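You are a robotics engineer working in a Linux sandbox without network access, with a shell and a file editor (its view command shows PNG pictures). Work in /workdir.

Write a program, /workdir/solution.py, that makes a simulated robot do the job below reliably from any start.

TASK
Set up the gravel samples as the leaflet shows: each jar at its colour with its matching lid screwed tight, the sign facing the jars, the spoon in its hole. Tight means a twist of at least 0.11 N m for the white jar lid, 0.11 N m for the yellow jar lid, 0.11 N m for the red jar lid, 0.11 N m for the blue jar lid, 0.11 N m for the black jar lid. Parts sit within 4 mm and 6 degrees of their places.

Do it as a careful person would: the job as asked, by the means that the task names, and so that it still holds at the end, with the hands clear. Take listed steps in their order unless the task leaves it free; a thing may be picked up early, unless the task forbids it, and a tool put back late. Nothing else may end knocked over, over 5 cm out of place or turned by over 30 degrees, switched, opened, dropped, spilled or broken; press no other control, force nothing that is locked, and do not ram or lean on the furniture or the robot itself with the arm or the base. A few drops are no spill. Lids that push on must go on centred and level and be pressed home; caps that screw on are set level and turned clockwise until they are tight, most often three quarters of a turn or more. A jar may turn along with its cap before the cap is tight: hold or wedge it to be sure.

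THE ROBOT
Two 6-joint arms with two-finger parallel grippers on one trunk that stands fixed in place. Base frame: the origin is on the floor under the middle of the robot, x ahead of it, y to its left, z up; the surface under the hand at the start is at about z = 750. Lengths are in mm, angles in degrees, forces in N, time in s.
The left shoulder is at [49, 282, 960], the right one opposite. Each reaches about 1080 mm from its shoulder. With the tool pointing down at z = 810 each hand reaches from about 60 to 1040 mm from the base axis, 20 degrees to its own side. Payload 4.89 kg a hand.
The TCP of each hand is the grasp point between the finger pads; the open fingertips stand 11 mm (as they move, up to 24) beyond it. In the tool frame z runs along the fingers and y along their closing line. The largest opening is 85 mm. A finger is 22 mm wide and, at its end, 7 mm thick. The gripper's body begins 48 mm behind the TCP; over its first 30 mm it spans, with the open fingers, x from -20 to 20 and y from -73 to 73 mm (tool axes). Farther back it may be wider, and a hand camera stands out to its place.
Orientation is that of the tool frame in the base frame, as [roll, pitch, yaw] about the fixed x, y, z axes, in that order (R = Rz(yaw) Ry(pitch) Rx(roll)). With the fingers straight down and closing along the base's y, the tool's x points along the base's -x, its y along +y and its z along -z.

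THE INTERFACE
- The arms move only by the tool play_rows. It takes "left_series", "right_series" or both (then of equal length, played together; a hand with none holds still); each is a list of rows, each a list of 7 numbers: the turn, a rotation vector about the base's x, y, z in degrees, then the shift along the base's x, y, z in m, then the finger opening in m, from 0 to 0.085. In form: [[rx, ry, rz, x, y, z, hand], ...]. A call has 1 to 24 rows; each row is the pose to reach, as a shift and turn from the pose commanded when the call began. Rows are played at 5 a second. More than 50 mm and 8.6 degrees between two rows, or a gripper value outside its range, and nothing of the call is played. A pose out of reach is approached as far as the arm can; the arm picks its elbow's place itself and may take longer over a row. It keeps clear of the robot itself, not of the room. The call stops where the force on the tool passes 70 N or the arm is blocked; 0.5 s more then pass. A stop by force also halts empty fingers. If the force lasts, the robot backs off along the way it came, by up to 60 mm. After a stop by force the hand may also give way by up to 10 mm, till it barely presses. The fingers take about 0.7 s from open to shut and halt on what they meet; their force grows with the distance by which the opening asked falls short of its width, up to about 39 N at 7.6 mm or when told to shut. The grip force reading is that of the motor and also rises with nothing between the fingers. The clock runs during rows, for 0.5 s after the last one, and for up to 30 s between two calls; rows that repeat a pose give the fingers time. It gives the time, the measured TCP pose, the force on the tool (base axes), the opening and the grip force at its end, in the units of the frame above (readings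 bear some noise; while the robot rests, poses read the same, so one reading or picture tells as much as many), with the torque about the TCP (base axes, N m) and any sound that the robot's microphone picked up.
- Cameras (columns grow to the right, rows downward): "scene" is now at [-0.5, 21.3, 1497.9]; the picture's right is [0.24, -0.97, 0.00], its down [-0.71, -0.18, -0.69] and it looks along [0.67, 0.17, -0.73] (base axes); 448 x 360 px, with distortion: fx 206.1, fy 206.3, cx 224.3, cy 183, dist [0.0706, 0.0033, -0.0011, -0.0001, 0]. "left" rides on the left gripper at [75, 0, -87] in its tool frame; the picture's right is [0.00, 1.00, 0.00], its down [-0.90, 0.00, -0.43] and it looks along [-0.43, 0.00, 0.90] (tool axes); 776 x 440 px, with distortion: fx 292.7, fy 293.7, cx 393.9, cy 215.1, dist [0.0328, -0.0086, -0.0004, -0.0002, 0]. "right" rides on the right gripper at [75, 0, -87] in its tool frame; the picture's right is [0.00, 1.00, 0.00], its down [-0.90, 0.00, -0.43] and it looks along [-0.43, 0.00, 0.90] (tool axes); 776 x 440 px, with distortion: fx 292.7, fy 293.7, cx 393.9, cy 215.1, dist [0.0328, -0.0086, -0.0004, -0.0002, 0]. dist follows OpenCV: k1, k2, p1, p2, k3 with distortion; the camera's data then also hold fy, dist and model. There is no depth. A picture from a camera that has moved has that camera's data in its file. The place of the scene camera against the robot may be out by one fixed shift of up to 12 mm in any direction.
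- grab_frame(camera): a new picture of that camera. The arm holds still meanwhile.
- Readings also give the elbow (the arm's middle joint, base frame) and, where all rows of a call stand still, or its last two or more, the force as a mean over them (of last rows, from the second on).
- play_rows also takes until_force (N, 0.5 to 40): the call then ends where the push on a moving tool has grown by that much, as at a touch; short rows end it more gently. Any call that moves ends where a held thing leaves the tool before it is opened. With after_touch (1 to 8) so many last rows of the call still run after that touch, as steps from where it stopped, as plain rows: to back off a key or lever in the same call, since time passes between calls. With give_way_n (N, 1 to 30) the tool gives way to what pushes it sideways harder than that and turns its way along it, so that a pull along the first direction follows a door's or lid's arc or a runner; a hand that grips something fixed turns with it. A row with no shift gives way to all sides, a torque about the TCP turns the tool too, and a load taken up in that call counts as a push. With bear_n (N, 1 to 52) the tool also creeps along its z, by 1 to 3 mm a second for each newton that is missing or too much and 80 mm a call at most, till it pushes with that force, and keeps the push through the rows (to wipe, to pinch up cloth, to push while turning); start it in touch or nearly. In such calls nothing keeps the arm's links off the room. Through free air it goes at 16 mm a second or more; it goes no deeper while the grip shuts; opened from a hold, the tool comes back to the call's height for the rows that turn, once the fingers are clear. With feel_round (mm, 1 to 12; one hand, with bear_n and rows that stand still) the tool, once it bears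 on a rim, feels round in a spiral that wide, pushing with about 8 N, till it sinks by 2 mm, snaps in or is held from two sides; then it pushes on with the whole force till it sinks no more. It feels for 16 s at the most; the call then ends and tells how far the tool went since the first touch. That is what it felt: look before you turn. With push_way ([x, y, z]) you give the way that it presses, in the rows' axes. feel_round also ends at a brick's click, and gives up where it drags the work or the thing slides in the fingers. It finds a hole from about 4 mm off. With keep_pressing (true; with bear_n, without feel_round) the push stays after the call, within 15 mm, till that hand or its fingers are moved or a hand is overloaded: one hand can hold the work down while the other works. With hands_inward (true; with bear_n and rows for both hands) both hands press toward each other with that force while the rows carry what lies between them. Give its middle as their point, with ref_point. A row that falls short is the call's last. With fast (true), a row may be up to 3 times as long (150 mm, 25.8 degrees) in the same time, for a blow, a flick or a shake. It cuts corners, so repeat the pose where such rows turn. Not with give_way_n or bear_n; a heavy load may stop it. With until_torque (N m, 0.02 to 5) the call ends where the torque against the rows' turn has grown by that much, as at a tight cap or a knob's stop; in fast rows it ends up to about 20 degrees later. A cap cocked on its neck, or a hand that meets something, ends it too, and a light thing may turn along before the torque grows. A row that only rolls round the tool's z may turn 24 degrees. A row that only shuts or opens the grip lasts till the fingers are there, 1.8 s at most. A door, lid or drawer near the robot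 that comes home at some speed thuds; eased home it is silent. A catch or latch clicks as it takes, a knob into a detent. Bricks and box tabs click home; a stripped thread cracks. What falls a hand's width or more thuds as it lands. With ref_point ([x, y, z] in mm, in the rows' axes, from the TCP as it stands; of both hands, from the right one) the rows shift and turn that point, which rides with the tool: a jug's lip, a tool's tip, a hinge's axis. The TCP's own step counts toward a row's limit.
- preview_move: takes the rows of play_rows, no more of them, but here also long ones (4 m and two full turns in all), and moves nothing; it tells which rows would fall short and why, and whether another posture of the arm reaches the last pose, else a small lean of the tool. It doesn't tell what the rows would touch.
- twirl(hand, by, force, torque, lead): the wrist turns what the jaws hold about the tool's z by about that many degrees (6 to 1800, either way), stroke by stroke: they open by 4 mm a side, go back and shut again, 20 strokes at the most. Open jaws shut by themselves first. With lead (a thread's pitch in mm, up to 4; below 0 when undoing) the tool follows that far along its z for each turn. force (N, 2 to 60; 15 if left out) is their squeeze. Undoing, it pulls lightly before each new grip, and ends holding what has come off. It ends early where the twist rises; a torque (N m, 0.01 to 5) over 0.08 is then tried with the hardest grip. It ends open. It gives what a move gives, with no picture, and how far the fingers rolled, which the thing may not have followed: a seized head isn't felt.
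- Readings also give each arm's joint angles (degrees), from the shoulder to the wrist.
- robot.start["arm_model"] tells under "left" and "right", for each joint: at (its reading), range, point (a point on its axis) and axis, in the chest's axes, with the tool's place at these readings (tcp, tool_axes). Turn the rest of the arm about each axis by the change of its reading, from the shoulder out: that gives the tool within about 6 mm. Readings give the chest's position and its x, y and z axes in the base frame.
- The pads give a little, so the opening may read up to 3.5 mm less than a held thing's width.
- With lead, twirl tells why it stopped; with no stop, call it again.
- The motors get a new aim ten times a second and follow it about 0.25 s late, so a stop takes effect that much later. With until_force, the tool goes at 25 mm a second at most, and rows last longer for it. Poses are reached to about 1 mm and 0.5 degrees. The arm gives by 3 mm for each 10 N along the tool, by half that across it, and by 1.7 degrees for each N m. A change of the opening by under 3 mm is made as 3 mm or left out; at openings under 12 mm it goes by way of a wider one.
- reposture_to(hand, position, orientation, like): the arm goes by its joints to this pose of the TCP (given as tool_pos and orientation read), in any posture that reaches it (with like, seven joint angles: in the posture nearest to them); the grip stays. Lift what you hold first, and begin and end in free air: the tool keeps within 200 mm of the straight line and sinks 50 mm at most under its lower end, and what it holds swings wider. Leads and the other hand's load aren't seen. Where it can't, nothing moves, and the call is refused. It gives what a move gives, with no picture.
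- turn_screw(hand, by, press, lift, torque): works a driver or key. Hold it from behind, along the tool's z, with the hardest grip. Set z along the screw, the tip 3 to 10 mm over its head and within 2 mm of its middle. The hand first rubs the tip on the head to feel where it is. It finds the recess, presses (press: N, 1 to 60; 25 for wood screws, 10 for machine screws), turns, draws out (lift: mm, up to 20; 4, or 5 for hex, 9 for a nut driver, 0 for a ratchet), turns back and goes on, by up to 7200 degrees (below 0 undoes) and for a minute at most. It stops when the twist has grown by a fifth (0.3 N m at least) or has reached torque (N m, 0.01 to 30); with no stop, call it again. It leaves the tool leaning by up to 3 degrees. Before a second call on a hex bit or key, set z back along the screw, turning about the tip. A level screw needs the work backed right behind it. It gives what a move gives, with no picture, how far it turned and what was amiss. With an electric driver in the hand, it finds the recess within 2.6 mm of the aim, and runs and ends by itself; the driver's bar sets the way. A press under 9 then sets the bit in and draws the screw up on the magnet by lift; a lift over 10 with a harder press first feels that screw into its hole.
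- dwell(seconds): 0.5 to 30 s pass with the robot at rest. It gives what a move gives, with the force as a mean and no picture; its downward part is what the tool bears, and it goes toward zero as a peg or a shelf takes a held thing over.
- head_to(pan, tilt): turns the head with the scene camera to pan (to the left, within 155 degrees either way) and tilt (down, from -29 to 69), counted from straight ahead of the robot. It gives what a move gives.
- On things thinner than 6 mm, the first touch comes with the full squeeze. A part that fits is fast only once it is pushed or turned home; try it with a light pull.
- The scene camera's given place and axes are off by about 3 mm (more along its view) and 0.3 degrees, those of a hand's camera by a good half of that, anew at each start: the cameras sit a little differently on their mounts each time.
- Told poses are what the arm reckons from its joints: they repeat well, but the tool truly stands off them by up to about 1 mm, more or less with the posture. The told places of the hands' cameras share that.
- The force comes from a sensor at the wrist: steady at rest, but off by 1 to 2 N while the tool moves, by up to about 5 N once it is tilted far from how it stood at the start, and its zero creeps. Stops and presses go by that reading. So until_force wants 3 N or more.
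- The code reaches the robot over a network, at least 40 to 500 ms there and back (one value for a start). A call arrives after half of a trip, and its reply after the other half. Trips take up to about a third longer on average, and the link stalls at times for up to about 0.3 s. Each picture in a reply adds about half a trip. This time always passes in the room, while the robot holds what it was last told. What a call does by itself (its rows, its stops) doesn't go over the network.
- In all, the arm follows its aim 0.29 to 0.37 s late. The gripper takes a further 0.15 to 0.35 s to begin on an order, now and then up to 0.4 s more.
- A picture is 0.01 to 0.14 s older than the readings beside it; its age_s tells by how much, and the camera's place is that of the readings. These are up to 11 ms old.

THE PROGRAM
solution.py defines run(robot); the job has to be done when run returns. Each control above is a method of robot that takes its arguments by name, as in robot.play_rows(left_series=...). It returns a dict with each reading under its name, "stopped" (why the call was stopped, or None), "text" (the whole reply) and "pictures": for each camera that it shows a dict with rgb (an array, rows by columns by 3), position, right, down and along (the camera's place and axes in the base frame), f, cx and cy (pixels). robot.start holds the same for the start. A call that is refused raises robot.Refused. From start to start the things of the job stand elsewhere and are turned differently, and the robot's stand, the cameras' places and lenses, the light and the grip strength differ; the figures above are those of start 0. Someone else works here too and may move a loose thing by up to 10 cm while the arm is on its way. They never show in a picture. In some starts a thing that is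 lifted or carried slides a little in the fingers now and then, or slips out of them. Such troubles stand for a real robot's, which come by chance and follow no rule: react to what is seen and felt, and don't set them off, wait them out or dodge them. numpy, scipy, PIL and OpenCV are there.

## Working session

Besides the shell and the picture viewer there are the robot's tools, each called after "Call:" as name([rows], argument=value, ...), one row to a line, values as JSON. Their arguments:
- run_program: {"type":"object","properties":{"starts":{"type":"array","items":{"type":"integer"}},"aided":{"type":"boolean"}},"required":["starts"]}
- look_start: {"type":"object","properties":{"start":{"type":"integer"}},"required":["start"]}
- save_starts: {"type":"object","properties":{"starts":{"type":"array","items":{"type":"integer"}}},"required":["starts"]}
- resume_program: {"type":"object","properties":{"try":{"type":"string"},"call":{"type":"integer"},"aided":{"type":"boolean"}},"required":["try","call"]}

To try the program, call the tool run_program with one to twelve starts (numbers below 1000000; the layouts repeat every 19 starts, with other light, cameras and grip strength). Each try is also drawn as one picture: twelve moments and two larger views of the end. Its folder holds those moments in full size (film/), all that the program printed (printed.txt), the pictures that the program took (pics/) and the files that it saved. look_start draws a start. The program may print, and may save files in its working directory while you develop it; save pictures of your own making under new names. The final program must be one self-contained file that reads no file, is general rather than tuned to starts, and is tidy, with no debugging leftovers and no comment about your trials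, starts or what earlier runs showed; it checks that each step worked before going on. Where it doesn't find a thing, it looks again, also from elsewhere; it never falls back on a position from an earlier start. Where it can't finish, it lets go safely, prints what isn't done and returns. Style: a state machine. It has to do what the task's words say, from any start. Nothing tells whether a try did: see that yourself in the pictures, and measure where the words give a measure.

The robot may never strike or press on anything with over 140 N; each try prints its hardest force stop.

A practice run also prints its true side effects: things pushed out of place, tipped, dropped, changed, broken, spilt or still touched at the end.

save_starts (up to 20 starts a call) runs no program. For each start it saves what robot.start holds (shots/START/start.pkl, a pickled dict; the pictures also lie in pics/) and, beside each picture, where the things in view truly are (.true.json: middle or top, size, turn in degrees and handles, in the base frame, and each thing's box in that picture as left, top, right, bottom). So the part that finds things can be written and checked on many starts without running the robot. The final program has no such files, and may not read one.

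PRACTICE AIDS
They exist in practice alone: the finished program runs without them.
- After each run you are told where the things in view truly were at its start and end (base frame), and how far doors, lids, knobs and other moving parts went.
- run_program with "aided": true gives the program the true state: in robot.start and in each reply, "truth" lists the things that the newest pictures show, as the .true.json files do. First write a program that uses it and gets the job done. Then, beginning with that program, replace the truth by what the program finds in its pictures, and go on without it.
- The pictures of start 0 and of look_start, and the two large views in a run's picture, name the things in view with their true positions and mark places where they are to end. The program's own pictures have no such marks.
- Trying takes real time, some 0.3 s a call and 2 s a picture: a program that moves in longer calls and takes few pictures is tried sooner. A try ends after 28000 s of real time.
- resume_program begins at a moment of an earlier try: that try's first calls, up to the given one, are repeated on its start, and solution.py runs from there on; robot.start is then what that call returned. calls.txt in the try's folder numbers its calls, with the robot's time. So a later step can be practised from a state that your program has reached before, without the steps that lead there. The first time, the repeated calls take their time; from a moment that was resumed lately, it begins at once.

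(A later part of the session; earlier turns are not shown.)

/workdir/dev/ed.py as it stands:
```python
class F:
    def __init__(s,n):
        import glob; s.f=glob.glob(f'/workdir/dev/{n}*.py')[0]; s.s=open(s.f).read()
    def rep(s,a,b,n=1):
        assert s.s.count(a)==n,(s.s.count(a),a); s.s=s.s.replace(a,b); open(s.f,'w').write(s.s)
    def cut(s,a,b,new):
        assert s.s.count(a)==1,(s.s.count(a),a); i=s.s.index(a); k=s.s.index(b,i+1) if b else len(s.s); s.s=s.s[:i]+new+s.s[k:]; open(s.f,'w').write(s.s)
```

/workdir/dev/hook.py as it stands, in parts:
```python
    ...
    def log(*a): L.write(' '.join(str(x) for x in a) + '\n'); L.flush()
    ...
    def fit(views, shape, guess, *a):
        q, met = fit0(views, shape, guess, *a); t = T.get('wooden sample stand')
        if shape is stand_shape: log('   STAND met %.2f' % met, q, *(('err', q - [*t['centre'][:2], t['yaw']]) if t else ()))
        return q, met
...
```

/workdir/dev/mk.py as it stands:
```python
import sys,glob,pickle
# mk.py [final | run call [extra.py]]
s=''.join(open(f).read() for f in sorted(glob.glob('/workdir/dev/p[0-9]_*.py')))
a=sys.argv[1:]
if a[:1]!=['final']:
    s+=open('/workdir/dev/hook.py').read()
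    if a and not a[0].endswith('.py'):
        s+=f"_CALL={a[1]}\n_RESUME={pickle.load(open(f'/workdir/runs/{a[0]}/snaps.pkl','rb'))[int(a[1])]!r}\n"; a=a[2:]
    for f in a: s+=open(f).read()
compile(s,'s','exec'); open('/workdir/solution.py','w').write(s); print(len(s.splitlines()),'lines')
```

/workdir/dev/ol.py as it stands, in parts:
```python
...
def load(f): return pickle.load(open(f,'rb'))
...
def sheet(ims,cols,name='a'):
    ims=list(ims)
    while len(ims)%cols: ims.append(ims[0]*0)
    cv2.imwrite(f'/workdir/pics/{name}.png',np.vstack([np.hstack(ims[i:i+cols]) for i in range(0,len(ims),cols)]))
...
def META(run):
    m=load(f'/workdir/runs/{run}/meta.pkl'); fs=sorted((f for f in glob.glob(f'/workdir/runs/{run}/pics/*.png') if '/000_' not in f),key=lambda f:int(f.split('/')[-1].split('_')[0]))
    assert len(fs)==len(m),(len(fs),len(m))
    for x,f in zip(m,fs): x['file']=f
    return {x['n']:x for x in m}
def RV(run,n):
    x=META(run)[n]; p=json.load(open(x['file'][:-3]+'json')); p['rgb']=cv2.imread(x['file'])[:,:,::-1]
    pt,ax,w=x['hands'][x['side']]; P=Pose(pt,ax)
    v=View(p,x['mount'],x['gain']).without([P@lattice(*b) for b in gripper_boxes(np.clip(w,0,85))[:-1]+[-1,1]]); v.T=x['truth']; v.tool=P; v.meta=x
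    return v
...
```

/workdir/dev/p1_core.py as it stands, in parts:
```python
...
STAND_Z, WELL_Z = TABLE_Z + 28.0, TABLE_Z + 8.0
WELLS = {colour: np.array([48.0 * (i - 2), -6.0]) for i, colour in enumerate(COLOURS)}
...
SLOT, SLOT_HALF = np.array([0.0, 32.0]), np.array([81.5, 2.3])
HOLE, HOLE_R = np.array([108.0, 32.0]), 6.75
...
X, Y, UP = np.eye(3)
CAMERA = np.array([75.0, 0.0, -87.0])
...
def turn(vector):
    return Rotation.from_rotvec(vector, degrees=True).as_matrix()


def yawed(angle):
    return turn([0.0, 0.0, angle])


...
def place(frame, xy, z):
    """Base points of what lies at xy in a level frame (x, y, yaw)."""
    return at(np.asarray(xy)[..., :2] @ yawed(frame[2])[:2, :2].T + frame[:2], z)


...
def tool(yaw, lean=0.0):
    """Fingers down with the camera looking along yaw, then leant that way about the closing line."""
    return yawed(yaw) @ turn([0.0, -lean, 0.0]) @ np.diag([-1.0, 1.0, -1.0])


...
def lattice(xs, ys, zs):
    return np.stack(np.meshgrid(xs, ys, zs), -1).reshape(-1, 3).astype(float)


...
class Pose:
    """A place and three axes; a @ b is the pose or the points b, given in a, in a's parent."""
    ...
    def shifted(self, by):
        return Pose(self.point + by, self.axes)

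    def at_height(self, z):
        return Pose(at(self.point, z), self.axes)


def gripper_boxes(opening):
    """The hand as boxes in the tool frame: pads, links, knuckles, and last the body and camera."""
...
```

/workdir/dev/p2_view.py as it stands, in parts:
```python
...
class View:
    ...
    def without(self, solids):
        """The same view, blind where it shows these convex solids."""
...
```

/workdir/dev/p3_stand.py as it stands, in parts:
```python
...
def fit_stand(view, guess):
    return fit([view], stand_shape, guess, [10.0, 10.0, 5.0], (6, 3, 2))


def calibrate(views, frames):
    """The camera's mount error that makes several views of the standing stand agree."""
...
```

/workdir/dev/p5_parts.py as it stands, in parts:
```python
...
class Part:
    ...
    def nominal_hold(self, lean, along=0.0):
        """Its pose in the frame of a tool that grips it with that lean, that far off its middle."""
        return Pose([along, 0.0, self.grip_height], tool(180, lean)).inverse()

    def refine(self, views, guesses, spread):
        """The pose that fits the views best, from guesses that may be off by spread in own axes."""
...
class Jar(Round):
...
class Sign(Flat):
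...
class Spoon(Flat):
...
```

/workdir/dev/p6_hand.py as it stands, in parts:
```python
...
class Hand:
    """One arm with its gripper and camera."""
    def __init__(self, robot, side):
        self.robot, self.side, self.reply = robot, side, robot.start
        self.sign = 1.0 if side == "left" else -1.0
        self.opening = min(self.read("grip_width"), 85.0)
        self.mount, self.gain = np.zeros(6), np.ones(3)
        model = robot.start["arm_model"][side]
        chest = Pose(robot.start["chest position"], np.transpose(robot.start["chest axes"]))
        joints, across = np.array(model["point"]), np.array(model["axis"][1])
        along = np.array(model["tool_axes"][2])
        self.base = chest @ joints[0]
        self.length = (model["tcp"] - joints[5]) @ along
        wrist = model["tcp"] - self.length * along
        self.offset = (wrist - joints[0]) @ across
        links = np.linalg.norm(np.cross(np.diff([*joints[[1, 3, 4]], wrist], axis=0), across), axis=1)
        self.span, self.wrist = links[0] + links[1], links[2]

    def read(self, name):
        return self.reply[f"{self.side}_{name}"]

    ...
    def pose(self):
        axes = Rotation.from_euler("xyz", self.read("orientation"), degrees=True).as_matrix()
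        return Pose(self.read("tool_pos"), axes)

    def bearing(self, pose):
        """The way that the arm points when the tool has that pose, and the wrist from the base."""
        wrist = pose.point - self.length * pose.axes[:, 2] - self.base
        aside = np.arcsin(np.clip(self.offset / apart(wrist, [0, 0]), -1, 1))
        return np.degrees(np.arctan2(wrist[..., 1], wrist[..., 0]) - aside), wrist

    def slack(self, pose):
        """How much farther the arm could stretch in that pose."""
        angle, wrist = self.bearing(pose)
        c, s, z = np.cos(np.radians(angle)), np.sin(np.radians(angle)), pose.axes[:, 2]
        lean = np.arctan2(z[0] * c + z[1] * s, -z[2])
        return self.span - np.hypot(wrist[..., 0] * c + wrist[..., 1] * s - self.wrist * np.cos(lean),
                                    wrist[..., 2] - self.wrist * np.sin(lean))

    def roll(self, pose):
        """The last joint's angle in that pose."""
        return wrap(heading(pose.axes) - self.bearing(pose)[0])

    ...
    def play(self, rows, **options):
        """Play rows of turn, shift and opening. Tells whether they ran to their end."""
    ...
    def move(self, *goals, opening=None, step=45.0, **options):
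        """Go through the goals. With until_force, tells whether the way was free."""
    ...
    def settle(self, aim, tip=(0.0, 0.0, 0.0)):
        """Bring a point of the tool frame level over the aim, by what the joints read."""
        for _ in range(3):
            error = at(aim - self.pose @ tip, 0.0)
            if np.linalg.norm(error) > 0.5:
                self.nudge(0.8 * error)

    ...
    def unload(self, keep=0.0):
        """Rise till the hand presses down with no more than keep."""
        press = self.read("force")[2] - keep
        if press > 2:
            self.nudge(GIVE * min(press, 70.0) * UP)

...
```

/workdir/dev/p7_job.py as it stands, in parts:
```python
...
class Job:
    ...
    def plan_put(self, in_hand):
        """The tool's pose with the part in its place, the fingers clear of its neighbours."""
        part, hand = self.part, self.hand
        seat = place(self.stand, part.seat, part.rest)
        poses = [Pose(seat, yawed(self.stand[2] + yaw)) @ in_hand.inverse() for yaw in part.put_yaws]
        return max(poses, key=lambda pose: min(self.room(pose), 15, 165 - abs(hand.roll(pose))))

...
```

```bash
cd /workdir; python3 -c "
exec(open('dev/ol.py').read())
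a=[cv2.imread(META('017_start5')[n]['file'])[::-1,::-1] for n in (29,31)]+[cv2.imread(META('017_start1')[n]['file'])[::-1,::-1] for n in (57,58)]
sheet(a,2)"; grep -h MOVED runs/017_start[235]/log.txt | cut -c1-120; grep STAND runs/017_start5/log.txt | awk '{print $3}' | tr '\n' ' '
```

```text
   MOVED wooden sample stand [780.0, -3.0, 764.0] -> [780.0, -3.0, 793.0] 180.0 -> 180.0 tilt 1
   MOVED wooden sample stand [780.0, -3.0, 793.0] -> [668.0, -48.0, 794.0] 180.0 -> -91.0 tilt 0
   MOVED wooden sample stand [668.0, -48.0, 794.0] -> [668.0, -48.0, 764.0] -90.0 -> -90.0 tilt 0
   MOVED red gravel jar [662.0, -49.0, 793.0] -> [665.0, -48.0, 793.0] -94.0 -> -96.0 tilt 0
   MOVED green sample spoon [829.0, -379.0, 806.0] -> [824.0, -380.0, 806.0] -89.0 -> -89.0 tilt 1
   MOVED lid tray [752.0, -299.0, 760.0] -> [747.0, -299.0, 760.0] -89.0 -> -89.0 tilt 0
   MOVED wooden sample stand [895.0, -15.0, 764.0] -> [896.0, -14.0, 794.0] 111.0 -> 111.0 tilt 0
   MOVED wooden sample stand [896.0, -14.0, 794.0] -> [722.0, -29.0, 795.0] 111.0 -> -162.0 tilt 0
   MOVED wooden sample stand [722.0, -29.0, 795.0] -> [721.0, -21.0, 795.0] -162.0 -> -90.0 tilt 0
   MOVED wooden sample stand [721.0, -21.0, 795.0] -> [720.0, -21.0, 764.0] -90.0 -> -90.0 tilt 0
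   MOVED yellow gravel jar [715.0, 27.0, 793.0] -> [714.0, 26.0, 796.0] -90.0 -> -89.0 tilt 1
   MOVED yellow gravel jar [714.0, 26.0, 796.0] -> [714.0, 26.0, 793.0] -89.0 -> -89.0 tilt 0
   MOVED wooden sample stand [783.0, -16.0, 764.0] -> [783.0, -17.0, 793.0] 153.0 -> 153.0 tilt 0
   MOVED wooden sample stand [783.0, -17.0, 793.0] -> [676.0, -37.0, 794.0] 153.0 -> -90.0 tilt 0
   MOVED wooden sample stand [676.0, -37.0, 794.0] -> [669.0, -37.0, 794.0] -90.0 -> -91.0 tilt 0
   MOVED wooden sample stand [669.0, -37.0, 794.0] -> [669.0, -36.0, 764.0] -91.0 -> -90.0 tilt 0
   MOVED wooden sample stand [669.0, -35.0, 764.0] -> [669.0, -35.0, 793.0] -90.0 -> -90.0 tilt 0
   MOVED wooden sample stand [669.0, -35.0, 793.0] -> [763.0, -28.0, 794.0] -90.0 -> -90.0 tilt 0
   MOVED wooden sample stand [763.0, -28.0, 794.0] -> [763.0, -27.0, 764.0] -90.0 -> -90.0 tilt 0
0.80 0.91 0.90 0.93 0.96 0.37 0.34 0.78 0.95 0.96 0.96 0.90 0.36 0.33 0.81 0.91 0.32 0.38 0.76 0.93 0.32 0.36 0.77 0.92 0.32 0.45 0.77 0.93 0.31 0.38 0.71 0.93 0.32 0.42 
```

View /workdir/pics/a.png

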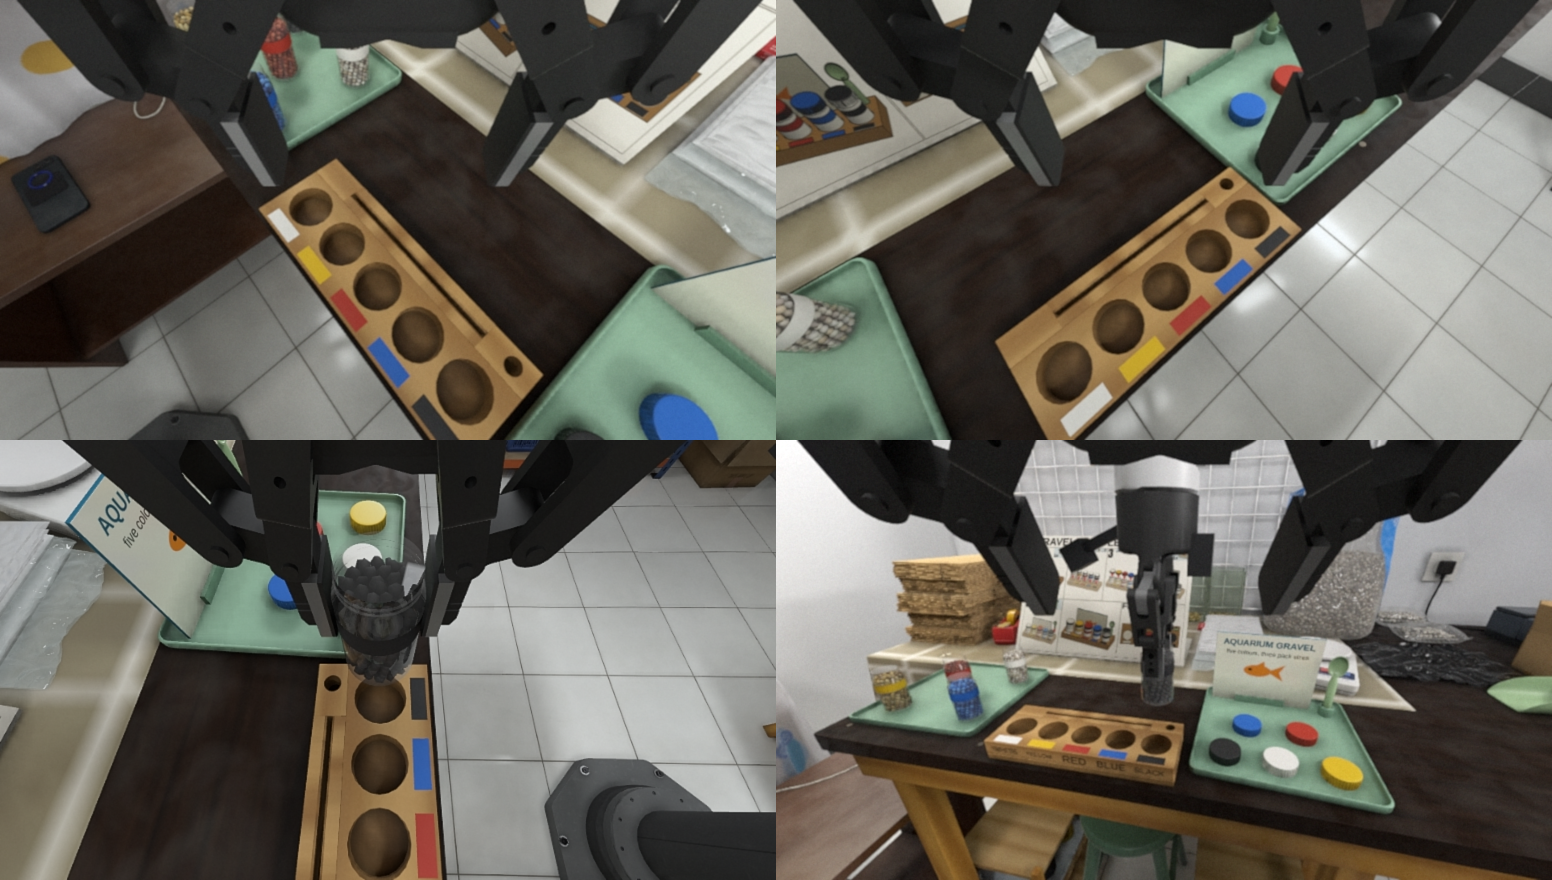

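```bash
cd /workdir; cat > /tmp/a.py <<'E'
exec(open('dev/ol.py').read())
vs=[RV('017_start5',n) for n in (29,31,33,35)]
fr=np.array([fit_stand(v,[670,-37,-90])[0] for v in vs]); print(fr)
m,f=calibrate(vs,fr); print(m,f,[fit([v], stand_shape, f, [0.05] * 3, (2,))[1] for v in vs])
for r in ['013_start0','013_start4']+[f'017_start{s}' for s in (1,2,3,6,7)]:
    M=META(r); ms={x['side']:x['mount'] for x in M.values()}; print(r,ms['left'],ms['right'])
E
python3 /tmp/a.py; grep -E "^==|STAND|FIT|-31\.|!!" runs/017_start1/log.txt | awk '/== align black jar/{f=1} /== locate white lid/{f=0} f' | grep -v "== \(choose\|locate\|grasp\|carry\|release\|check\|recover\)" | sed -E 's/ +/ /g; s/\[ 0. 0. 0. 0. 0. -31. 25.\].*> //; s/ F .*//' | cut -c1-130
```

```text
[[670.49 -37.55 -89.92]
 [668.89 -36.8  -90.69]
 [670.43 -34.79 -90.2 ]
 [669.48 -35.8  -90.31]]
[ 1.85  1.51 -5.46 -0.09 -0.05  0.07] [670.42 -36.73 -90.17] [np.float64(0.93717277486911), np.float64(0.9679144385026738), np.float64(0.9642857142857143), np.float64(0.9883720930232558)]
013_start0 [-1.61 -0.55 -2.42  0.    0.07  0.19] [ 0.31 -1.64 -0.17 -0.24 -0.01 -0.11]
013_start4 [-0.43  0.47  3.06 -0.11 -0.07  0.12] [ 0.12  1.62 -0.57 -0.09 -0.02 -0.15]
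017_start1 [-0.82 -0.04 -3.23 -0.1  -0.04  0.18] [ 0.63 -1.6  -2.82  0.16  0.03 -0.18]
017_start2 [ 0.87 -0.62 -3.28 -0.19  0.11  0.21] [-0.42  0.45  0.2   0.22  0.05 -0.1 ]
017_start3 [ 0.1   0.65  3.55 -0.06 -0.13  0.08] [ 0.31 -1.07 -2.83 -0.03 -0.   -0.09]
017_start6 [-1.34 -1.32  4.07 -0.21  0.11  0.2 ] [-0.44  0.84 -0.87 -0.06 -0.2  -0.12]
017_start7 [ 0.77 -0.26 -0.19 -0.24 -0.13  0.04] [ 1.27 -0.23 -1.16  0.11 -0.09 -0.28]
== align black jar call 56 t118.6
 STAND met 0.91 [721.6 -63.1 -89.4] err [-0.4 -1.1 0.6]
 STAND met 0.91 [724.3 -61.5 -89.7] err [2.3 0.5 0.3]
 FIT black jar 1 met 0.52 [ 717.4 -159. 881.5] d [ 0.7 -0.7 0.6] [ 0. -0.3 0. ] err [0.4 1. 0.5] tilt 0
 FIT black jar 11 met 0.61 [ 717.3 -158.3 881.1] d [ 2.6 -0.6 0.2] [ 0. -2.3 0. ] err [0.3 1.7 0.1] tilt 0
== insert black jar call 58 t118.6
 63 t128.2 l 16r [ 717.3 -158.5 836.6] [179.5 2.2 90. ]
 68 t134.2 l 16r [ 718.1 -158.7 836.4] [179.5 2.2 90. ]
 71 t138.0 l 16r [ 717. -157. 835.] [179.5 2.1 90. ]
 76 t144.0 l 16r [ 717.7 -160.1 836.4] [179.5 2.2 90. ]
 79 t148.0 l 16r [ 717. -156.9 835.1] [179.5 2.1 90. ]
!! Trouble it doesn't go in
== align black jar call 82 t152.0
 STAND met 0.91 [721.5 -63.3 -89.4] err [-0.5 -1.3 0.6]
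 STAND met 0.90 [724.3 -61.8 -89.7] err [2.3 0.2 0.3]
 FIT black jar 1 met 0.83 [ 719.6 -159.1 881.5] d [-2.2 -0.8 0.1] [ 0. 1.8 -0. ] err [ 1.6 -0.1 0.5] tilt 2
== insert black jar call 84 t152.0
 87 t160.3 l 16r [ 717.2 -157.8 817.2] [179.8 0.6 90.5]
 STAND met 0.89 [721.5 -63.4 -89.4] err [-0.5 -1.4 0.6]
 FIT black jar 2 met 0.79 [ 716.6 -159.6 793.3] d [0.1 0.1 0.3] [-0. 0. 0.] err [-0.4 -1.6 0.3] tilt 0
 FIT blue jar 37 met 0.88 [755.4 157.3 789. ] d [-2.3 0.3 0. ] [ 0. 0. -0.] err [1.4 0.3 0. ] tilt 0
 FIT blue jar 1 met 0.79 [755.4 156.9 789. ] d [ 0.3 -0. -0. ] [ 0. -0. -0.] err [ 1.4 -0.1 0. ] tilt 0
== align blue jar call 102 t183.4
 STAND met 0.91 [722.1 -63.5 -89.4] err [ 0.1 -1.5 0.6]
 STAND met 0.86 [724.1 -61.9 -89.7] err [2.1 0.1 0.3]
 FIT blue jar 1 met 0.74 [ 716.9 -111.3 881.6] d [ 0.3 -0.5 0.6] [ 0. -0.5 0. ] err [-0.1 0.7 0.6] tilt 0
== insert blue jar call 104 t183.4
 106 t188.7 l 16r [ 718.3 -110.8 835.9] [-179.7 -0.1 90.2]
 111 t194.6 l 16r [ 720.3 -110. 837. ] [-179.8 -0.1 90.2]
 115 t201.3 l 16r [ 717.7 -110.4 817.2] [-179.8 -0.1 90.2]
 STAND met 0.90 [722.2 -63.5 -89.4] err [ 0.2 -1.5 0.6]
 FIT blue jar 2 met 0.88 [ 716.7 -111.6 793.5] d [-0. 0. 0.5] [-0. -0. 0.] err [-1.3 -1.6 0.5] tilt 0
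 FIT red jar 37 met 0.91 [816.8 226. 789. ] d [-3. 1.1 0. ] [-0. 0. -0.] err [ 1.8 -0. 0. ] tilt 0
 FIT red jar 1 met 0.94 [816.5 225.9 789. ] d [ 0.1 -0.2 -0. ] [ 0. 0. -0.] err [ 1.5 -0.1 0. ] tilt 0
== align red jar call 130 t224.6
 STAND met 0.91 [722.3 -63.5 -89.3] err [ 0.3 -1.5 0.7]
 STAND met 0.88 [724.4 -61.8 -89.6] err [2.4 0.2 0.4]
 FIT red jar 1 met 0.70 [716.7 -62.7 881.1] d [ 1.3 -0.6 0.7] [ 0. -1.3 0. ] err [0.7 1.3 0.1] tilt 0
== insert red jar call 132 t224.6
 137 t235.0 l 16r [717.4 -62.2 817.6] [180. 1.1 90.2]
 STAND met 0.93 [722.5 -63.5 -89.4] err [-0.5 -1.5 0.6]
 FIT red jar 2 met 0.94 [716.6 -63.9 793.5] d [0.4 0.1 0.5] [-0. 0. -0.] err [-1.4 -0.9 0.5] tilt 0
 FIT yellow jar 37 met 0.91 [753.7 293. 789. ] d [-0.5 0.6 0. ] [0. 0. 0.] err [1.7 0. 0. ] tilt 0
 FIT yellow jar 1 met 0.91 [753.8 293. 789. ] d [-0. 0. 0.] [ 0. 0. -0.] err [1.8 0. 0. ] tilt 0
== align yellow jar call 149 t255.1
 STAND met 0.96 [722.6 -63.3 -89.3] err [-0.4 -1.3 0.7]
 STAND met 0.92 [724.5 -61.6 -89.5] err [1.5 0.4 0.5]
 FIT yellow jar 1 met 0.78 [716.8 -15. 881.1] d [ 1.2 -0.8 0.5] [ 0. -0.4 0. ] err [0.8 1. 0.1] tilt 1
== insert yellow jar call 151 t255.1
 153 t262.4 l 16r [717.7 -14.4 816.2] [179.8 0.4 90.6]
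 STAND met 0.97 [722.7 -63.4 -89.4] err [-0.3 -1.4 0.6]
 FIT yellow jar 2 met 0.68 [716.2 -15.6 793.6] d [0.2 0. 0.6] [-0. 0. -0.] err [-0.8 -0.6 0.6] tilt 0
 FIT white jar 37 met 0.71 [879.6 158.7 789. ] d [-1.7 1. -0. ] [ 0. -0. -0.] err [ 1.6 -0.3 -0. ] tilt 0
 FIT white jar 1 met 0.91 [879.5 158.4 789. ] d [ 0.2 -0.1 -0. ] [-0. 0. 0.] err [ 1.5 -0.6 -0. ] tilt 0
== align white jar call 165 t283.1
 STAND met 0.95 [723.3 -63.7 -89.3] err [ 0.3 -1.7 0.7]
 STAND met 0.97 [725. -61.9 -89.4] err [2. 0.1 0.6]
 FIT white jar 1 met 0.50 [716.1 32.5 881.4] d [ 0.7 -0.4 0.9] [ 0. -0.7 0. ] err [0.1 0.5 0.4] tilt 1
 FIT white jar 11 met 0.55 [716. 32.8 881.3] d [ 1.9 -0.3 0.8] [ 0. -2. 0.] err [0. 0.8 0.3] tilt 1
== insert white jar call 167 t283.1
 169 t289.6 l 16r [717.4 34.5 835.8] [179.7 2.3 90.7]
 172 t293.5 l 16r [717.7 34.5 836.2] [179.7 2.3 90.7]
 177 t299.4 l 16r [716.1 33.4 836.4] [179.7 2.3 90.7]
 182 t305.4 l 16r [717.9 32.4 836.6] [179.7 2.4 90.7]
 187 t311.4 l 16r [717.6 36.4 835.9] [179.7 2.3 90.7]
!! Trouble it doesn't go in
== align white jar call 190 t315.4
 STAND met 0.94 [723. -63.7 -89.4] err [ 0. -1.7 0.6]
 STAND met 0.92 [725.2 -61.7 -89.4] err [2.2 0.3 0.6]
 FIT white jar 1 met 0.54 [718. 33.5 879.7] d [-0.7 -0.4 -0.6] [ 0. 0.7 -0. ] err [ 1. 0.5 -0.3] tilt 2
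 FIT white jar 11 met 0.71 [718.1 33. 879.8] d [-2.1 -0.5 -0.4] [ 0. 2.2 -0. ] err [ 1.1 0. -0.2] tilt 2
== insert white jar call 192 t315.4
 194 t321.9 l 16r [717.4 34.2 835.5] [-179.9 0. 90.7]
 197 t325.7 l 16r [718.1 34. 836.4] [-179.9 0. 90.7]
 202 t333.5 l 16r [715.9 34.3 817.1] [-180. 0.1 90.7]
 STAND met 0.97 [723.4 -63.7 -89.5] err [ 0.4 -1.7 0.5]
 FIT white jar 2 met 0.53 [716.6 32.4 792.1] d [-0.2 -0. -0.9] [ 0. -0. 0.] err [ 0.6 -1.6 -0.9] tilt 0
```

```bash
cd /workdir; cat > /tmp/a.py <<'E'
exec(open('dev/ol.py').read())
for r in ['013_start0','013_start4']+[f'017_start{s}' for s in (1,2,3,6,7)]:
    M=META(r); out=[]
    for n,x in M.items():
        if x['state']=='align' and 'jar' in x['part'] and x['side']=='left' and x['part'].split()[0] in ('blue','red','yellow'):
            v=RV(r,n); j=Jar(x['part'].split()[0]); held=v.tool@Pose(*x['in_hand'])
            po,met=j.refine([v],[held],(3,3,3,0,0,0))
            fr,m2=fit([v.without([held@j.solid]+[Pose(place(x['stand'],WELLS[p.split()[0]],WELL_Z))@j.solid for p in x['placed']])],stand_shape,x['stand'],[3,3,2])
            t=v.T[j.colour+' gravel jar']; s=v.T['wooden sample stand']
            out.append([*(po.point-held.point),*((held@[0,0,35])-t['centre']),*(fr-[*s['centre'][:2],s['yaw']]),met,m2])
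    o=np.mean(out,0); print(r,'seen-nominal',o[:3],'nominal-true',o[3:6],'stand err',o[6:9],o[9:])
E
python3 /tmp/a.py; for s in 2 3 6 7; do grep -E "^== insert|-31\. |-15\.5 " runs/017_start$s/log.txt | awk '/^==/{if(n)printf "%d ",n; n=0; next}{n++}END{print n}'; done
```

```text
013_start0 seen-nominal [0.36 0.46 0.5 ] nominal-true [ 0.16 -2.09  0.4 ] stand err [ 1.35 -2.16 -0.24] [0.85 0.9 ]
013_start4 seen-nominal [0.81 0.24 0.45] nominal-true [-0.25 -2.3  -0.07] stand err [ 0.21 -1.78 -0.35] [0.82 0.92]
017_start1 seen-nominal [1.65 0.12 0.56] nominal-true [-0.15  0.52 -0.33] stand err [1.78 0.17 0.13] [0.75 0.89]
017_start2 seen-nominal [0.69 0.04 0.49] nominal-true [-0.14 -1.24  0.  ] stand err [ 0.07 -1.39 -0.13] [0.78 0.93]
017_start3 seen-nominal [1.42 0.02 0.09] nominal-true [ 0.08  0.03 -0.03] stand err [ 1.65 -0.09 -0.35] [0.71 0.9 ]
017_start6 seen-nominal [1.2  0.06 1.16] nominal-true [-0.75 -0.8  -0.17] stand err [-0.27 -1.78  0.34] [0.8 0.9]
017_start7 seen-nominal [-0.65 -0.04 -0.15] nominal-true [ 0.25 -0.12  0.03] stand err [-0.71 -0.85 -0.39] [0.83 0.89]
1 1 1 1 1 1 2 1 1 2 1 1
1 5 5 1 3 3 1 1 1 1 1 1 3
1 3 3 1 1 1 1 2 1 1 1 1
1 1 1 1
```

```bash
cd /workdir; cat >> dev/ol.py <<'E'
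def mkpart(name):
    return Sign('sign',SLOT) if name=='sign' else Spoon('spoon',HOLE) if name=='spoon' else (Jar if 'jar' in name else Lid)(name.split()[0])
def tname(name): return {'sign':'gravel sign','spoon':'green sample spoon'}.get(name) or name.split()[0]+(' gravel jar' if 'jar' in name else ' jar lid')
def hsolids(x,side):
    pt,ax,w=x['hands'][side]; return [Pose(pt,ax)@lattice(*b) for b in gripper_boxes(np.clip(w,0,85))+[-1,1]]
E
cat > /tmp/a.py <<'E'
exec(open('dev/ol.py').read())
np.set_printoptions(precision=1)
for r in ['013_start4']+[f'017_start{s}' for s in (1,2,3,6)]:
    M=META(r); out=[]; seen=set(); print(r)
    for n,x in M.items():
        if x['state']=='align' and x['side']==('left' if 'jar' in x['part'] else 'right') and x['part'] not in seen:
            seen.add(x['part'])
            v=RV(r,n); j=mkpart(x['part']); held=v.tool@Pose(*x['in_hand'])
            po,met=j.refine([v],[held],(1.5,1.5,3,0,0,0))
            out.append([*((po.point-held.point)@v.tool.axes),met])
    for row in np.array(out).T: print('  ',' '.join('%5.1f'%a for a in row))
E
python3 /tmp/a.py
```

```text
013_start4
     0.2   0.1   0.1   0.5   0.1   0.1  -0.9  -1.4  -1.2  -0.9  -0.3  -0.1
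    -0.5   0.8   0.8   0.7   1.4   1.0   1.5   1.4   1.2   1.2   0.9   0.9
    -0.5  -1.6  -0.3   0.7  -1.0  -0.3  -0.5  -0.1  -0.3  -0.3   0.3   0.0
     0.1   0.7   0.9   0.9   0.3   1.0   0.7   0.8   0.8   0.8   0.8   0.8
017_start1
    -0.2  -0.2  -0.0   0.4   0.1   0.5   0.6   0.8   0.9  -0.1   0.0   0.7
     2.0   1.8   1.6   1.6   1.9   0.6   1.0   1.2   0.8   1.2   0.0  -0.6
     0.6  -0.6  -0.9   0.0  -1.3  -0.8  -0.2  -0.3  -0.1   0.2   0.0  -0.0
     0.7   0.6   0.8   0.8   0.8   0.8   0.7   0.7   0.6   0.7   0.0   1.0
017_start2
    -0.1  -0.1  -0.1   0.3   0.6  -1.0  -0.5  -1.4  -0.9  -1.5   0.0   1.0
     0.9   0.8   0.5   0.8   0.9   1.4   1.4   1.2   1.2   1.3   0.0   0.5
    -0.4   0.0  -0.3  -1.2  -0.8  -0.4  -0.6   0.3  -0.0   0.2   0.0   0.0
     0.8   0.6   0.9   0.8   0.8   0.7   0.7   0.6   0.7   0.7   0.0   0.8
017_start3
    -0.4   0.8   0.6   0.1   0.5   1.0   0.6   0.1   0.5  -0.4   0.0   1.4
     1.2   1.6   1.3   1.4   1.5   0.9   0.8   0.6   0.8   0.6   0.0  -0.6
    -0.1  -0.2  -0.6  -0.3  -1.8  -0.8  -0.7   0.1   0.0   0.5   0.0   0.0
     0.7   0.7   0.8   0.8   0.8   0.7   0.7   0.7   0.7   0.6   0.0   0.9
017_start6
     0.3   1.1   0.5   0.6   0.5   0.3   0.1  -0.1  -0.4  -0.6   0.0   2.8
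     0.9   0.8   0.8   0.8   0.8   1.1   1.5   1.0   0.8   1.0   0.0   0.1
     0.4  -1.0  -0.5  -1.0  -0.2  -0.5  -0.4  -0.3  -0.6   0.1   0.0  -0.0
     0.7   0.7   0.8   0.9   0.8   0.9   0.9   0.9   0.9   0.9   0.0   1.0
```

```bash
cd /workdir; cat > dev/x4.py <<'E'
def _FIRST(j, log):
    part, hand = j.part, j.hand; O=np.zeros(3)
    part.in_hand=Pose(part.nominal_hold(0).point+[0,1.7,0],part.nominal_hold(0).axes)
    put = j.plan_put(part.in_hand); put = put.shifted(part.aim - put @ part.in_hand.point)
    for off in ([0,0,0],[2,0,0],[0,-2.5,0],[-3,1,0],[2,3,0]):
        hand.move(put.shifted(25*UP+off),step=10.); hand.settle(part.aim+off,part.in_hand.point)
        hand.move(hand.pose.shifted(-31*UP),step=2.,until_force=4); d=hand.pose@part.in_hand.point-part.aim; print(off,d,end=' ')
        if d[2]>10:
            t=hand.reply['time']; hand.play([(O,O,hand.opening)]*3,bear_n=8,feel_round=5); print(hand.pose@part.in_hand.point-part.aim,round(hand.reply['time']-t),hand.read('force'),[x for x in hand.reply['text'].split('\n') if len(x)>75][-1][:250],end='')
            hand.unload()
        t={x['name']:x for x in j.robot.grab_frame(camera='right')['truth']}; a=t['black gravel jar'];print(a['centre'],a.get('tilt'),t['wooden sample stand']['centre'])
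        hand.move(hand.pose.at_height(put.point[2]+25),step=10.)
    return lambda: None
E
python3 dev/mk.py 017_start1 58 dev/x4.py
```

```text
1400 lines
```

Call:
resume_program(try="017_start1", call=58, aided=true)

```text
start 1: the program ran to its end; ended at 174 s after 27 calls; force stops 0; side effects: sample black is still touched; picture: runs/018_start1/film.png
truly, at the start (base frame, mm): wooden sample stand middle [849.0, -47.0, 764.0], turned 94.0 degrees; white gravel jar middle [878.0, 159.0, 789.0], turned -89.0 degrees; yellow gravel jar middle [752.0, 293.0, 789.0], turned -89.0 degrees; red gravel jar middle [815.0, 226.0, 789.0], turned -89.0 degrees; blue gravel jar middle [754.0, 157.0, 789.0], turned -89.0 degrees; black gravel jar middle [876.0, 295.0, 789.0], turned -89.0 degrees; gravel sign middle [888.0, -302.0, 816.0], turned -93.0 degrees; green sample spoon middle [875.0, -404.0, 806.0], turned -93.0 degrees; white jar lid middle [737.0, -313.0, 761.0], turned -93.0 degrees; yellow jar lid middle [733.0, -381.0, 761.0], turned -93.0 degrees; red jar lid middle [803.0, -352.0, 761.0], turned -93.0 degrees; blue jar lid middle [808.0, -278.0, 761.0], turned -93.0 degrees; black jar lid middle [741.0, -246.0, 761.0], turned -93.0 degrees; jar tray middle [815.0, 226.0, 756.0], turned -89.0 degrees; lid tray middle [805.0, -318.0, 760.0], turned -93.0 degrees
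truly, at the end (base frame, mm): wooden sample stand middle [724.0, -61.0, 764.0], turned -89.0 degrees; white gravel jar middle [878.0, 159.0, 789.0], turned -89.0 degrees; yellow gravel jar middle [752.0, 293.0, 789.0], turned -89.0 degrees; red gravel jar middle [815.0, 226.0, 789.0], turned -89.0 degrees; blue gravel jar middle [754.0, 157.0, 789.0], turned -89.0 degrees; black gravel jar middle [719.0, -155.0, 818.0], turned -89.0 degrees; gravel sign middle [888.0, -302.0, 816.0], turned -93.0 degrees; green sample spoon middle [875.0, -404.0, 806.0], turned -93.0 degrees; white jar lid middle [737.0, -313.0, 761.0], turned -93.0 degrees; yellow jar lid middle [733.0, -381.0, 761.0], turned -93.0 degrees; red jar lid middle [803.0, -352.0, 761.0], turned -93.0 degrees; blue jar lid middle [808.0, -278.0, 761.0], turned -93.0 degrees; black jar lid middle [741.0, -246.0, 761.0], turned -93.0 degrees; lid tray middle [805.0, -318.0, 760.0], turned -93.0 degrees; jar tray middle [815.0, 226.0, 756.0], turned -89.0 degrees; on/off key middle [1003.0, -437.0, 777.0], slid to -0.0 (shut 0.0, open 2.0)
truly, parts that move: on/off key slides from 0 (shut) to 2 (open) mm: -0 at the start, -0 to -0 on the way, -0 at the end; tare key slides from 0 (shut) to 2 (open) mm: -0 at the start, -0 to -0 on the way, -0 at the end
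[0, 0, 0] [ 0.2 -0.2  0.3] [717.0, -158.0, 793.0] 0 [722.0, -62.0, 764.0]
[2, 0, 0] [ 2.6 -0.5 20.1] [ 0.6  0.3 -0. ] 5 [0.0, 0.5, 0.1] stopped in row 3 (left hand): it sank and bears again, or is held from two sides; the commanded pose is now the measured one[718.0, -157.0, 793.0] 0 [722.0, -61.0, 764.0]
[0, -2.5, 0] [ 0.4 -2.9 20.2] [1.9 1.3 1.1] 14 [0.1, 0.3, 1.0] stopped in row 3 (left hand): it sank and bears again, or is held from two sides; the commanded pose is now the measured one[719.0, -157.0, 794.0] 5 [724.0, -63.0, 764.0]
[-3, 1, 0] [-3.3  1.2 20.6] [-0.   1.1  1.1] 6 [0.2, 0.9, 0.4] stopped in row 3 (left hand): it sank and bears again, or is held from two sides; the commanded pose is now the measured one[717.0, -157.0, 794.0] 5 [723.0, -63.0, 764.0]
[2, 3, 0] [ 1.5  2.4 18.2] [1.8 3.  0.8] 3 [-0.6, 0.3, 0.7] stopped in row 3 (left hand): it sank and bears again, or is held from two sides; the commanded pose is now the measured one[719.0, -155.0, 794.0] 4 [724.0, -61.0, 764.0]
t 174.4 calls 85 cpu 0
```

```bash
cd /workdir; cat > /tmp/a.py <<'E'
exec(open('dev/ol.py').read())
st=load('shots/7/start.pkl')
for s in ('left','right'):
    m=st['arm_model'][s]
    for k in m: print(k,np.round(m[k],2).tolist())
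class R: start=st
h=Hand(R,'left'); print(h.base,h.length,h.offset,h.span,h.wrist); h=Hand(R,'right'); print(h.base,h.length,h.offset,h.span,h.wrist)
print(st['left_elbow'],st['left_tool_pos'],st['right_elbow'],st['right_tool_pos'])
E
python3 /tmp/a.py; cat dev/t5.py
```

```text
at [-1.8, 19.18, 0.0, 79.92, 99.11, 89.98, -1.79]
range [[-170.0, 170.0], [-95.0, 112.0], [0.0, 0.0], [2.0, 164.0], [-66.0, 273.0], [-170.0, 170.0], [-175.0, 175.0]]
point [[60.0, 420.0, 0.0], [64.3, 282.1, 0.0], [64.3, 282.1, 0.0], [199.8, 417.4, 401.4], [586.7, 429.5, 339.4], [590.7, 302.6, 339.4], [690.6, 305.7, 239.4]]
axis [[0.0, 0.0, -1.0], [-0.03, 1.0, 0.0], [0.0, 0.0, 0.0], [-0.03, 1.0, 0.0], [0.03, -1.0, 0.0], [1.0, 0.03, 0.0], [-0.0, 0.0, 1.0]]
exec(open('/workdir/dev/ol.py').read())
edge0=np.array([515,665,615,665,715,615,615,615,615,665,665,665,615,665,665,565,515,565,615])+6
np.set_printoptions(precision=0)
for s in range(19):
    class Rb: start=load(f'/workdir/shots/{s}/start.pkl')
    T=truth0(s); j=Job(Rb); fr=lambda n: np.array([*T[n]['centre'][:2],T[n]['yaw']])
    j.stand=fr('wooden sample stand'); j.trays={'left':fr('jar tray'),'right':fr('lid tray')}; j.table=np.array([edge0[s],0,0.])
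    for p in j.parts:
        n={'Jar': f'{p.colour} gravel jar', 'Lid': f'{p.colour} jar lid', 'Sign': 'gravel sign', 'Spoon': 'green sample spoon'}[type(p).__name__]
        p.pose=Pose(at(fr(n),754.),yawed(fr(n)[2])) if n in T else Pose(place(j.trays['right'],[82,75],754.),yawed(j.trays['right'][2]))
    t=time.time(); g=j.best_stand_frame(); h,gr=j.plan_stand_grip(g); way=j.plan_stand_way(h,gr,g); t=time.time()-t
    ih=gr.inverse()@stand_pose(j.stand); tall=np.vstack([x for x in j.solids(False) if x[:,2].max()>778])
    gap=min(outside(np.array([*(p@ih).point[:2],heading((p@ih).axes)]),STAND_HALF,tall).min() for a,b in zip(way,way[1:]) for p in h.between(a,b,10))
    ln=lambda p: round(180-tilt(p.axes))
    out=f"{s} {j.stand} m{j.stand_margin(j.stand[:2],j.stand[2]):.0f} -> {g} m{j.stand_margin(g[:2],g[2]):.0f} {h.side[0]} l{ln(gr)} s{h.slack(gr):.0f} roll {h.roll(gr):.0f}>{h.roll(way[-1]):.0f} gap{gap:.0f} {t:.1f}s |"
    j.stand=g
    for p in j.parts:
        j.part=p; q=j.plan_grip(); put=j.plan_put(q.inverse()@Pose(p.pose.point,yawed(heading(q.axes)+180)))
        m=min(j.room(q),j.room(put)); c=clearance(q,p.opening,j.obstacles())
        if m<15 or c<5 or ln(q)>p.holds[0][0]: out+=f" {p.name} y{heading(q.axes):.0f} l{ln(q)} s{m:.0f} c{c:.0f};"
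        p.placed=True
    print(out)Traceback (most recent call last):
  File "/tmp/a.py", line 5, in <module>
    for k in m: print(k,np.round(m[k],2).tolist())
                        ~~~~~~~~^^^^^^^^
    return _wrapfunc(a, 'round', decimals=decimals, out=out)
    return _wrapit(obj, method, *args, **kwds)
    result = getattr(arr, method)(*args, **kwds)
numpy._core._exceptions._UFuncOutputCastingError: Cannot cast ufunc 'multiply' output from dtype('float64') to dtype('bool') with casting rule 'same_kind'
```

```bash
cd /workdir; cat > /tmp/e.py <<'E'
exec(open('/workdir/dev/ed.py').read())
g=F('p6')
g.rep('''        links = np.linalg.norm(np.cross(np.diff([*joints[[1, 3, 4]], wrist], axis=0), across), axis=1)
        self.span, self.wrist = links[0] + links[1], links[2]
''','''        links = np.diff([*joints[[1, 3, 4]], wrist], axis=0)
        self.upper, self.fore, self.wrist = np.linalg.norm(np.cross(links, across), axis=1)
''')
g.cut('    def slack(self, pose):','    def roll(self','''    def stretch(self, pose):
        """How far out and up from the base the forearm ends when the tool has that pose."""
        angle, wrist = self.bearing(pose)
        c, s, z = np.cos(np.radians(angle)), np.sin(np.radians(angle)), pose.axes[:, 2]
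        lean = np.arctan2(z[0] * c + z[1] * s, -z[2])
        return (wrist[..., 0] * c + wrist[..., 1] * s - self.wrist * np.cos(lean),
                wrist[..., 2] - self.wrist * np.sin(lean))

    def slack(self, pose):
        """How much farther the arm could stretch in that pose."""
        return self.upper + self.fore - np.hypot(*self.stretch(pose))

    def skeleton(self, pose):
        """Points along the arm, from the shoulder to the camera, when the tool has that pose."""
        (angle, wrist), (out, up) = self.bearing(pose), self.stretch(pose)
        reach = np.hypot(out, up)
        bend = np.clip((self.upper ** 2 + reach ** 2 - self.fore ** 2) / (2 * self.upper * reach), -1, 1)
        elbow = turn(-np.degrees(np.arctan2(up, out) + np.arccos(bend)) * Y) @ X * self.upper
        end, aside = np.array([out, 0.0, up]), self.offset * Y
        joints = np.array([aside, elbow + aside, elbow, end, end + aside]) @ yawed(angle).T + self.base
        joints = np.vstack([joints, wrist + self.base, pose.point, pose @ CAMERA])
        return np.linspace(joints[:-1], joints[1:], 10).reshape(-1, 3)

''')
E
python3 /tmp/e.py; cat > /tmp/a.py <<'E'
exec(open('dev/ol.py').read())
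import re
from scipy.spatial.distance import cdist
st=load('shots/7/start.pkl')
class R: start=st
H={'l':Hand(R,'left'),'r':Hand(R,'right')}
print(H['l'].skeleton(H['l'].pose)[:8],st['left_elbow'])
seg='upper elbow fore w1 w2 tool cam'.split()
for f in sorted(glob.glob('runs/01[0-7]*/log.txt')):
    P={}; best=[]
    for l in open(f):
        m=re.match(r'\s+(\d+) t\S+ ([lr]) \d+r .*> \[(.*?)\] \[(.*?)\]',l)
        if not m: continue
        P[m[2]]=Pose(np.fromstring(m[3],sep=' '),Rotation.from_euler('xyz',np.fromstring(m[4],sep=' '),degrees=True).as_matrix())
        if len(P)==2:
            d=cdist(*(H[k].skeleton(P[k]) for k in 'lr')); i,k=np.unravel_index(d.argmin(),d.shape)
            best.append((round(d.min()),m[1],seg[i%7],seg[k%7],'other arm' in l))
    if best: print(f,[b[:4] for b in best if b[4]][:1],sorted(b[:4] for b in best if not b[4])[:1])
E
python3 /tmp/a.py
```

```text
[[  64.26  286.07  960.2 ]
 [ 203.95  290.42 1361.56]
 [ 199.78  424.34 1361.56]
 [ 586.65  436.4  1299.42]
 [ 590.82  302.48 1299.42]
 [ 690.8   305.6  1299.42]
 [ 690.8   305.6  1057.4 ]
 [  79.78  286.55 1004.8 ]] [199.9, 417.1, 1360.9]
runs/010_start3/log.txt [] [(577, '8', 'upper', 'upper')]
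runs/011_start0/log.txt [] [(117, '55', 'w2', 'tool')]
runs/012_start0/log.txt [] [(178, '93', 'w2', 'tool')]
runs/013_start0/log.txt [] [(115, '166', 'w2', 'cam')]
runs/013_start4/log.txt [] [(113, '153', 'w2', 'cam')]
runs/016_start0/log.txt [] [(127, '332', 'cam', 'cam')]
runs/017_start1/log.txt [] [(130, '337', 'cam', 'w2')]
runs/017_start2/log.txt [] [(127, '132', 'w2', 'cam')]
runs/017_start3/log.txt [] [(121, '189', 'w2', 'cam')]
runs/017_start5/log.txt [] [(350, '28', 'cam', 'cam')]
runs/017_start6/log.txt [] [(105, '131', 'w2', 'cam')]
runs/017_start7/log.txt [(159, '119', 'upper', 'tool')] [(111, '114', 'w2', 'cam')]
```

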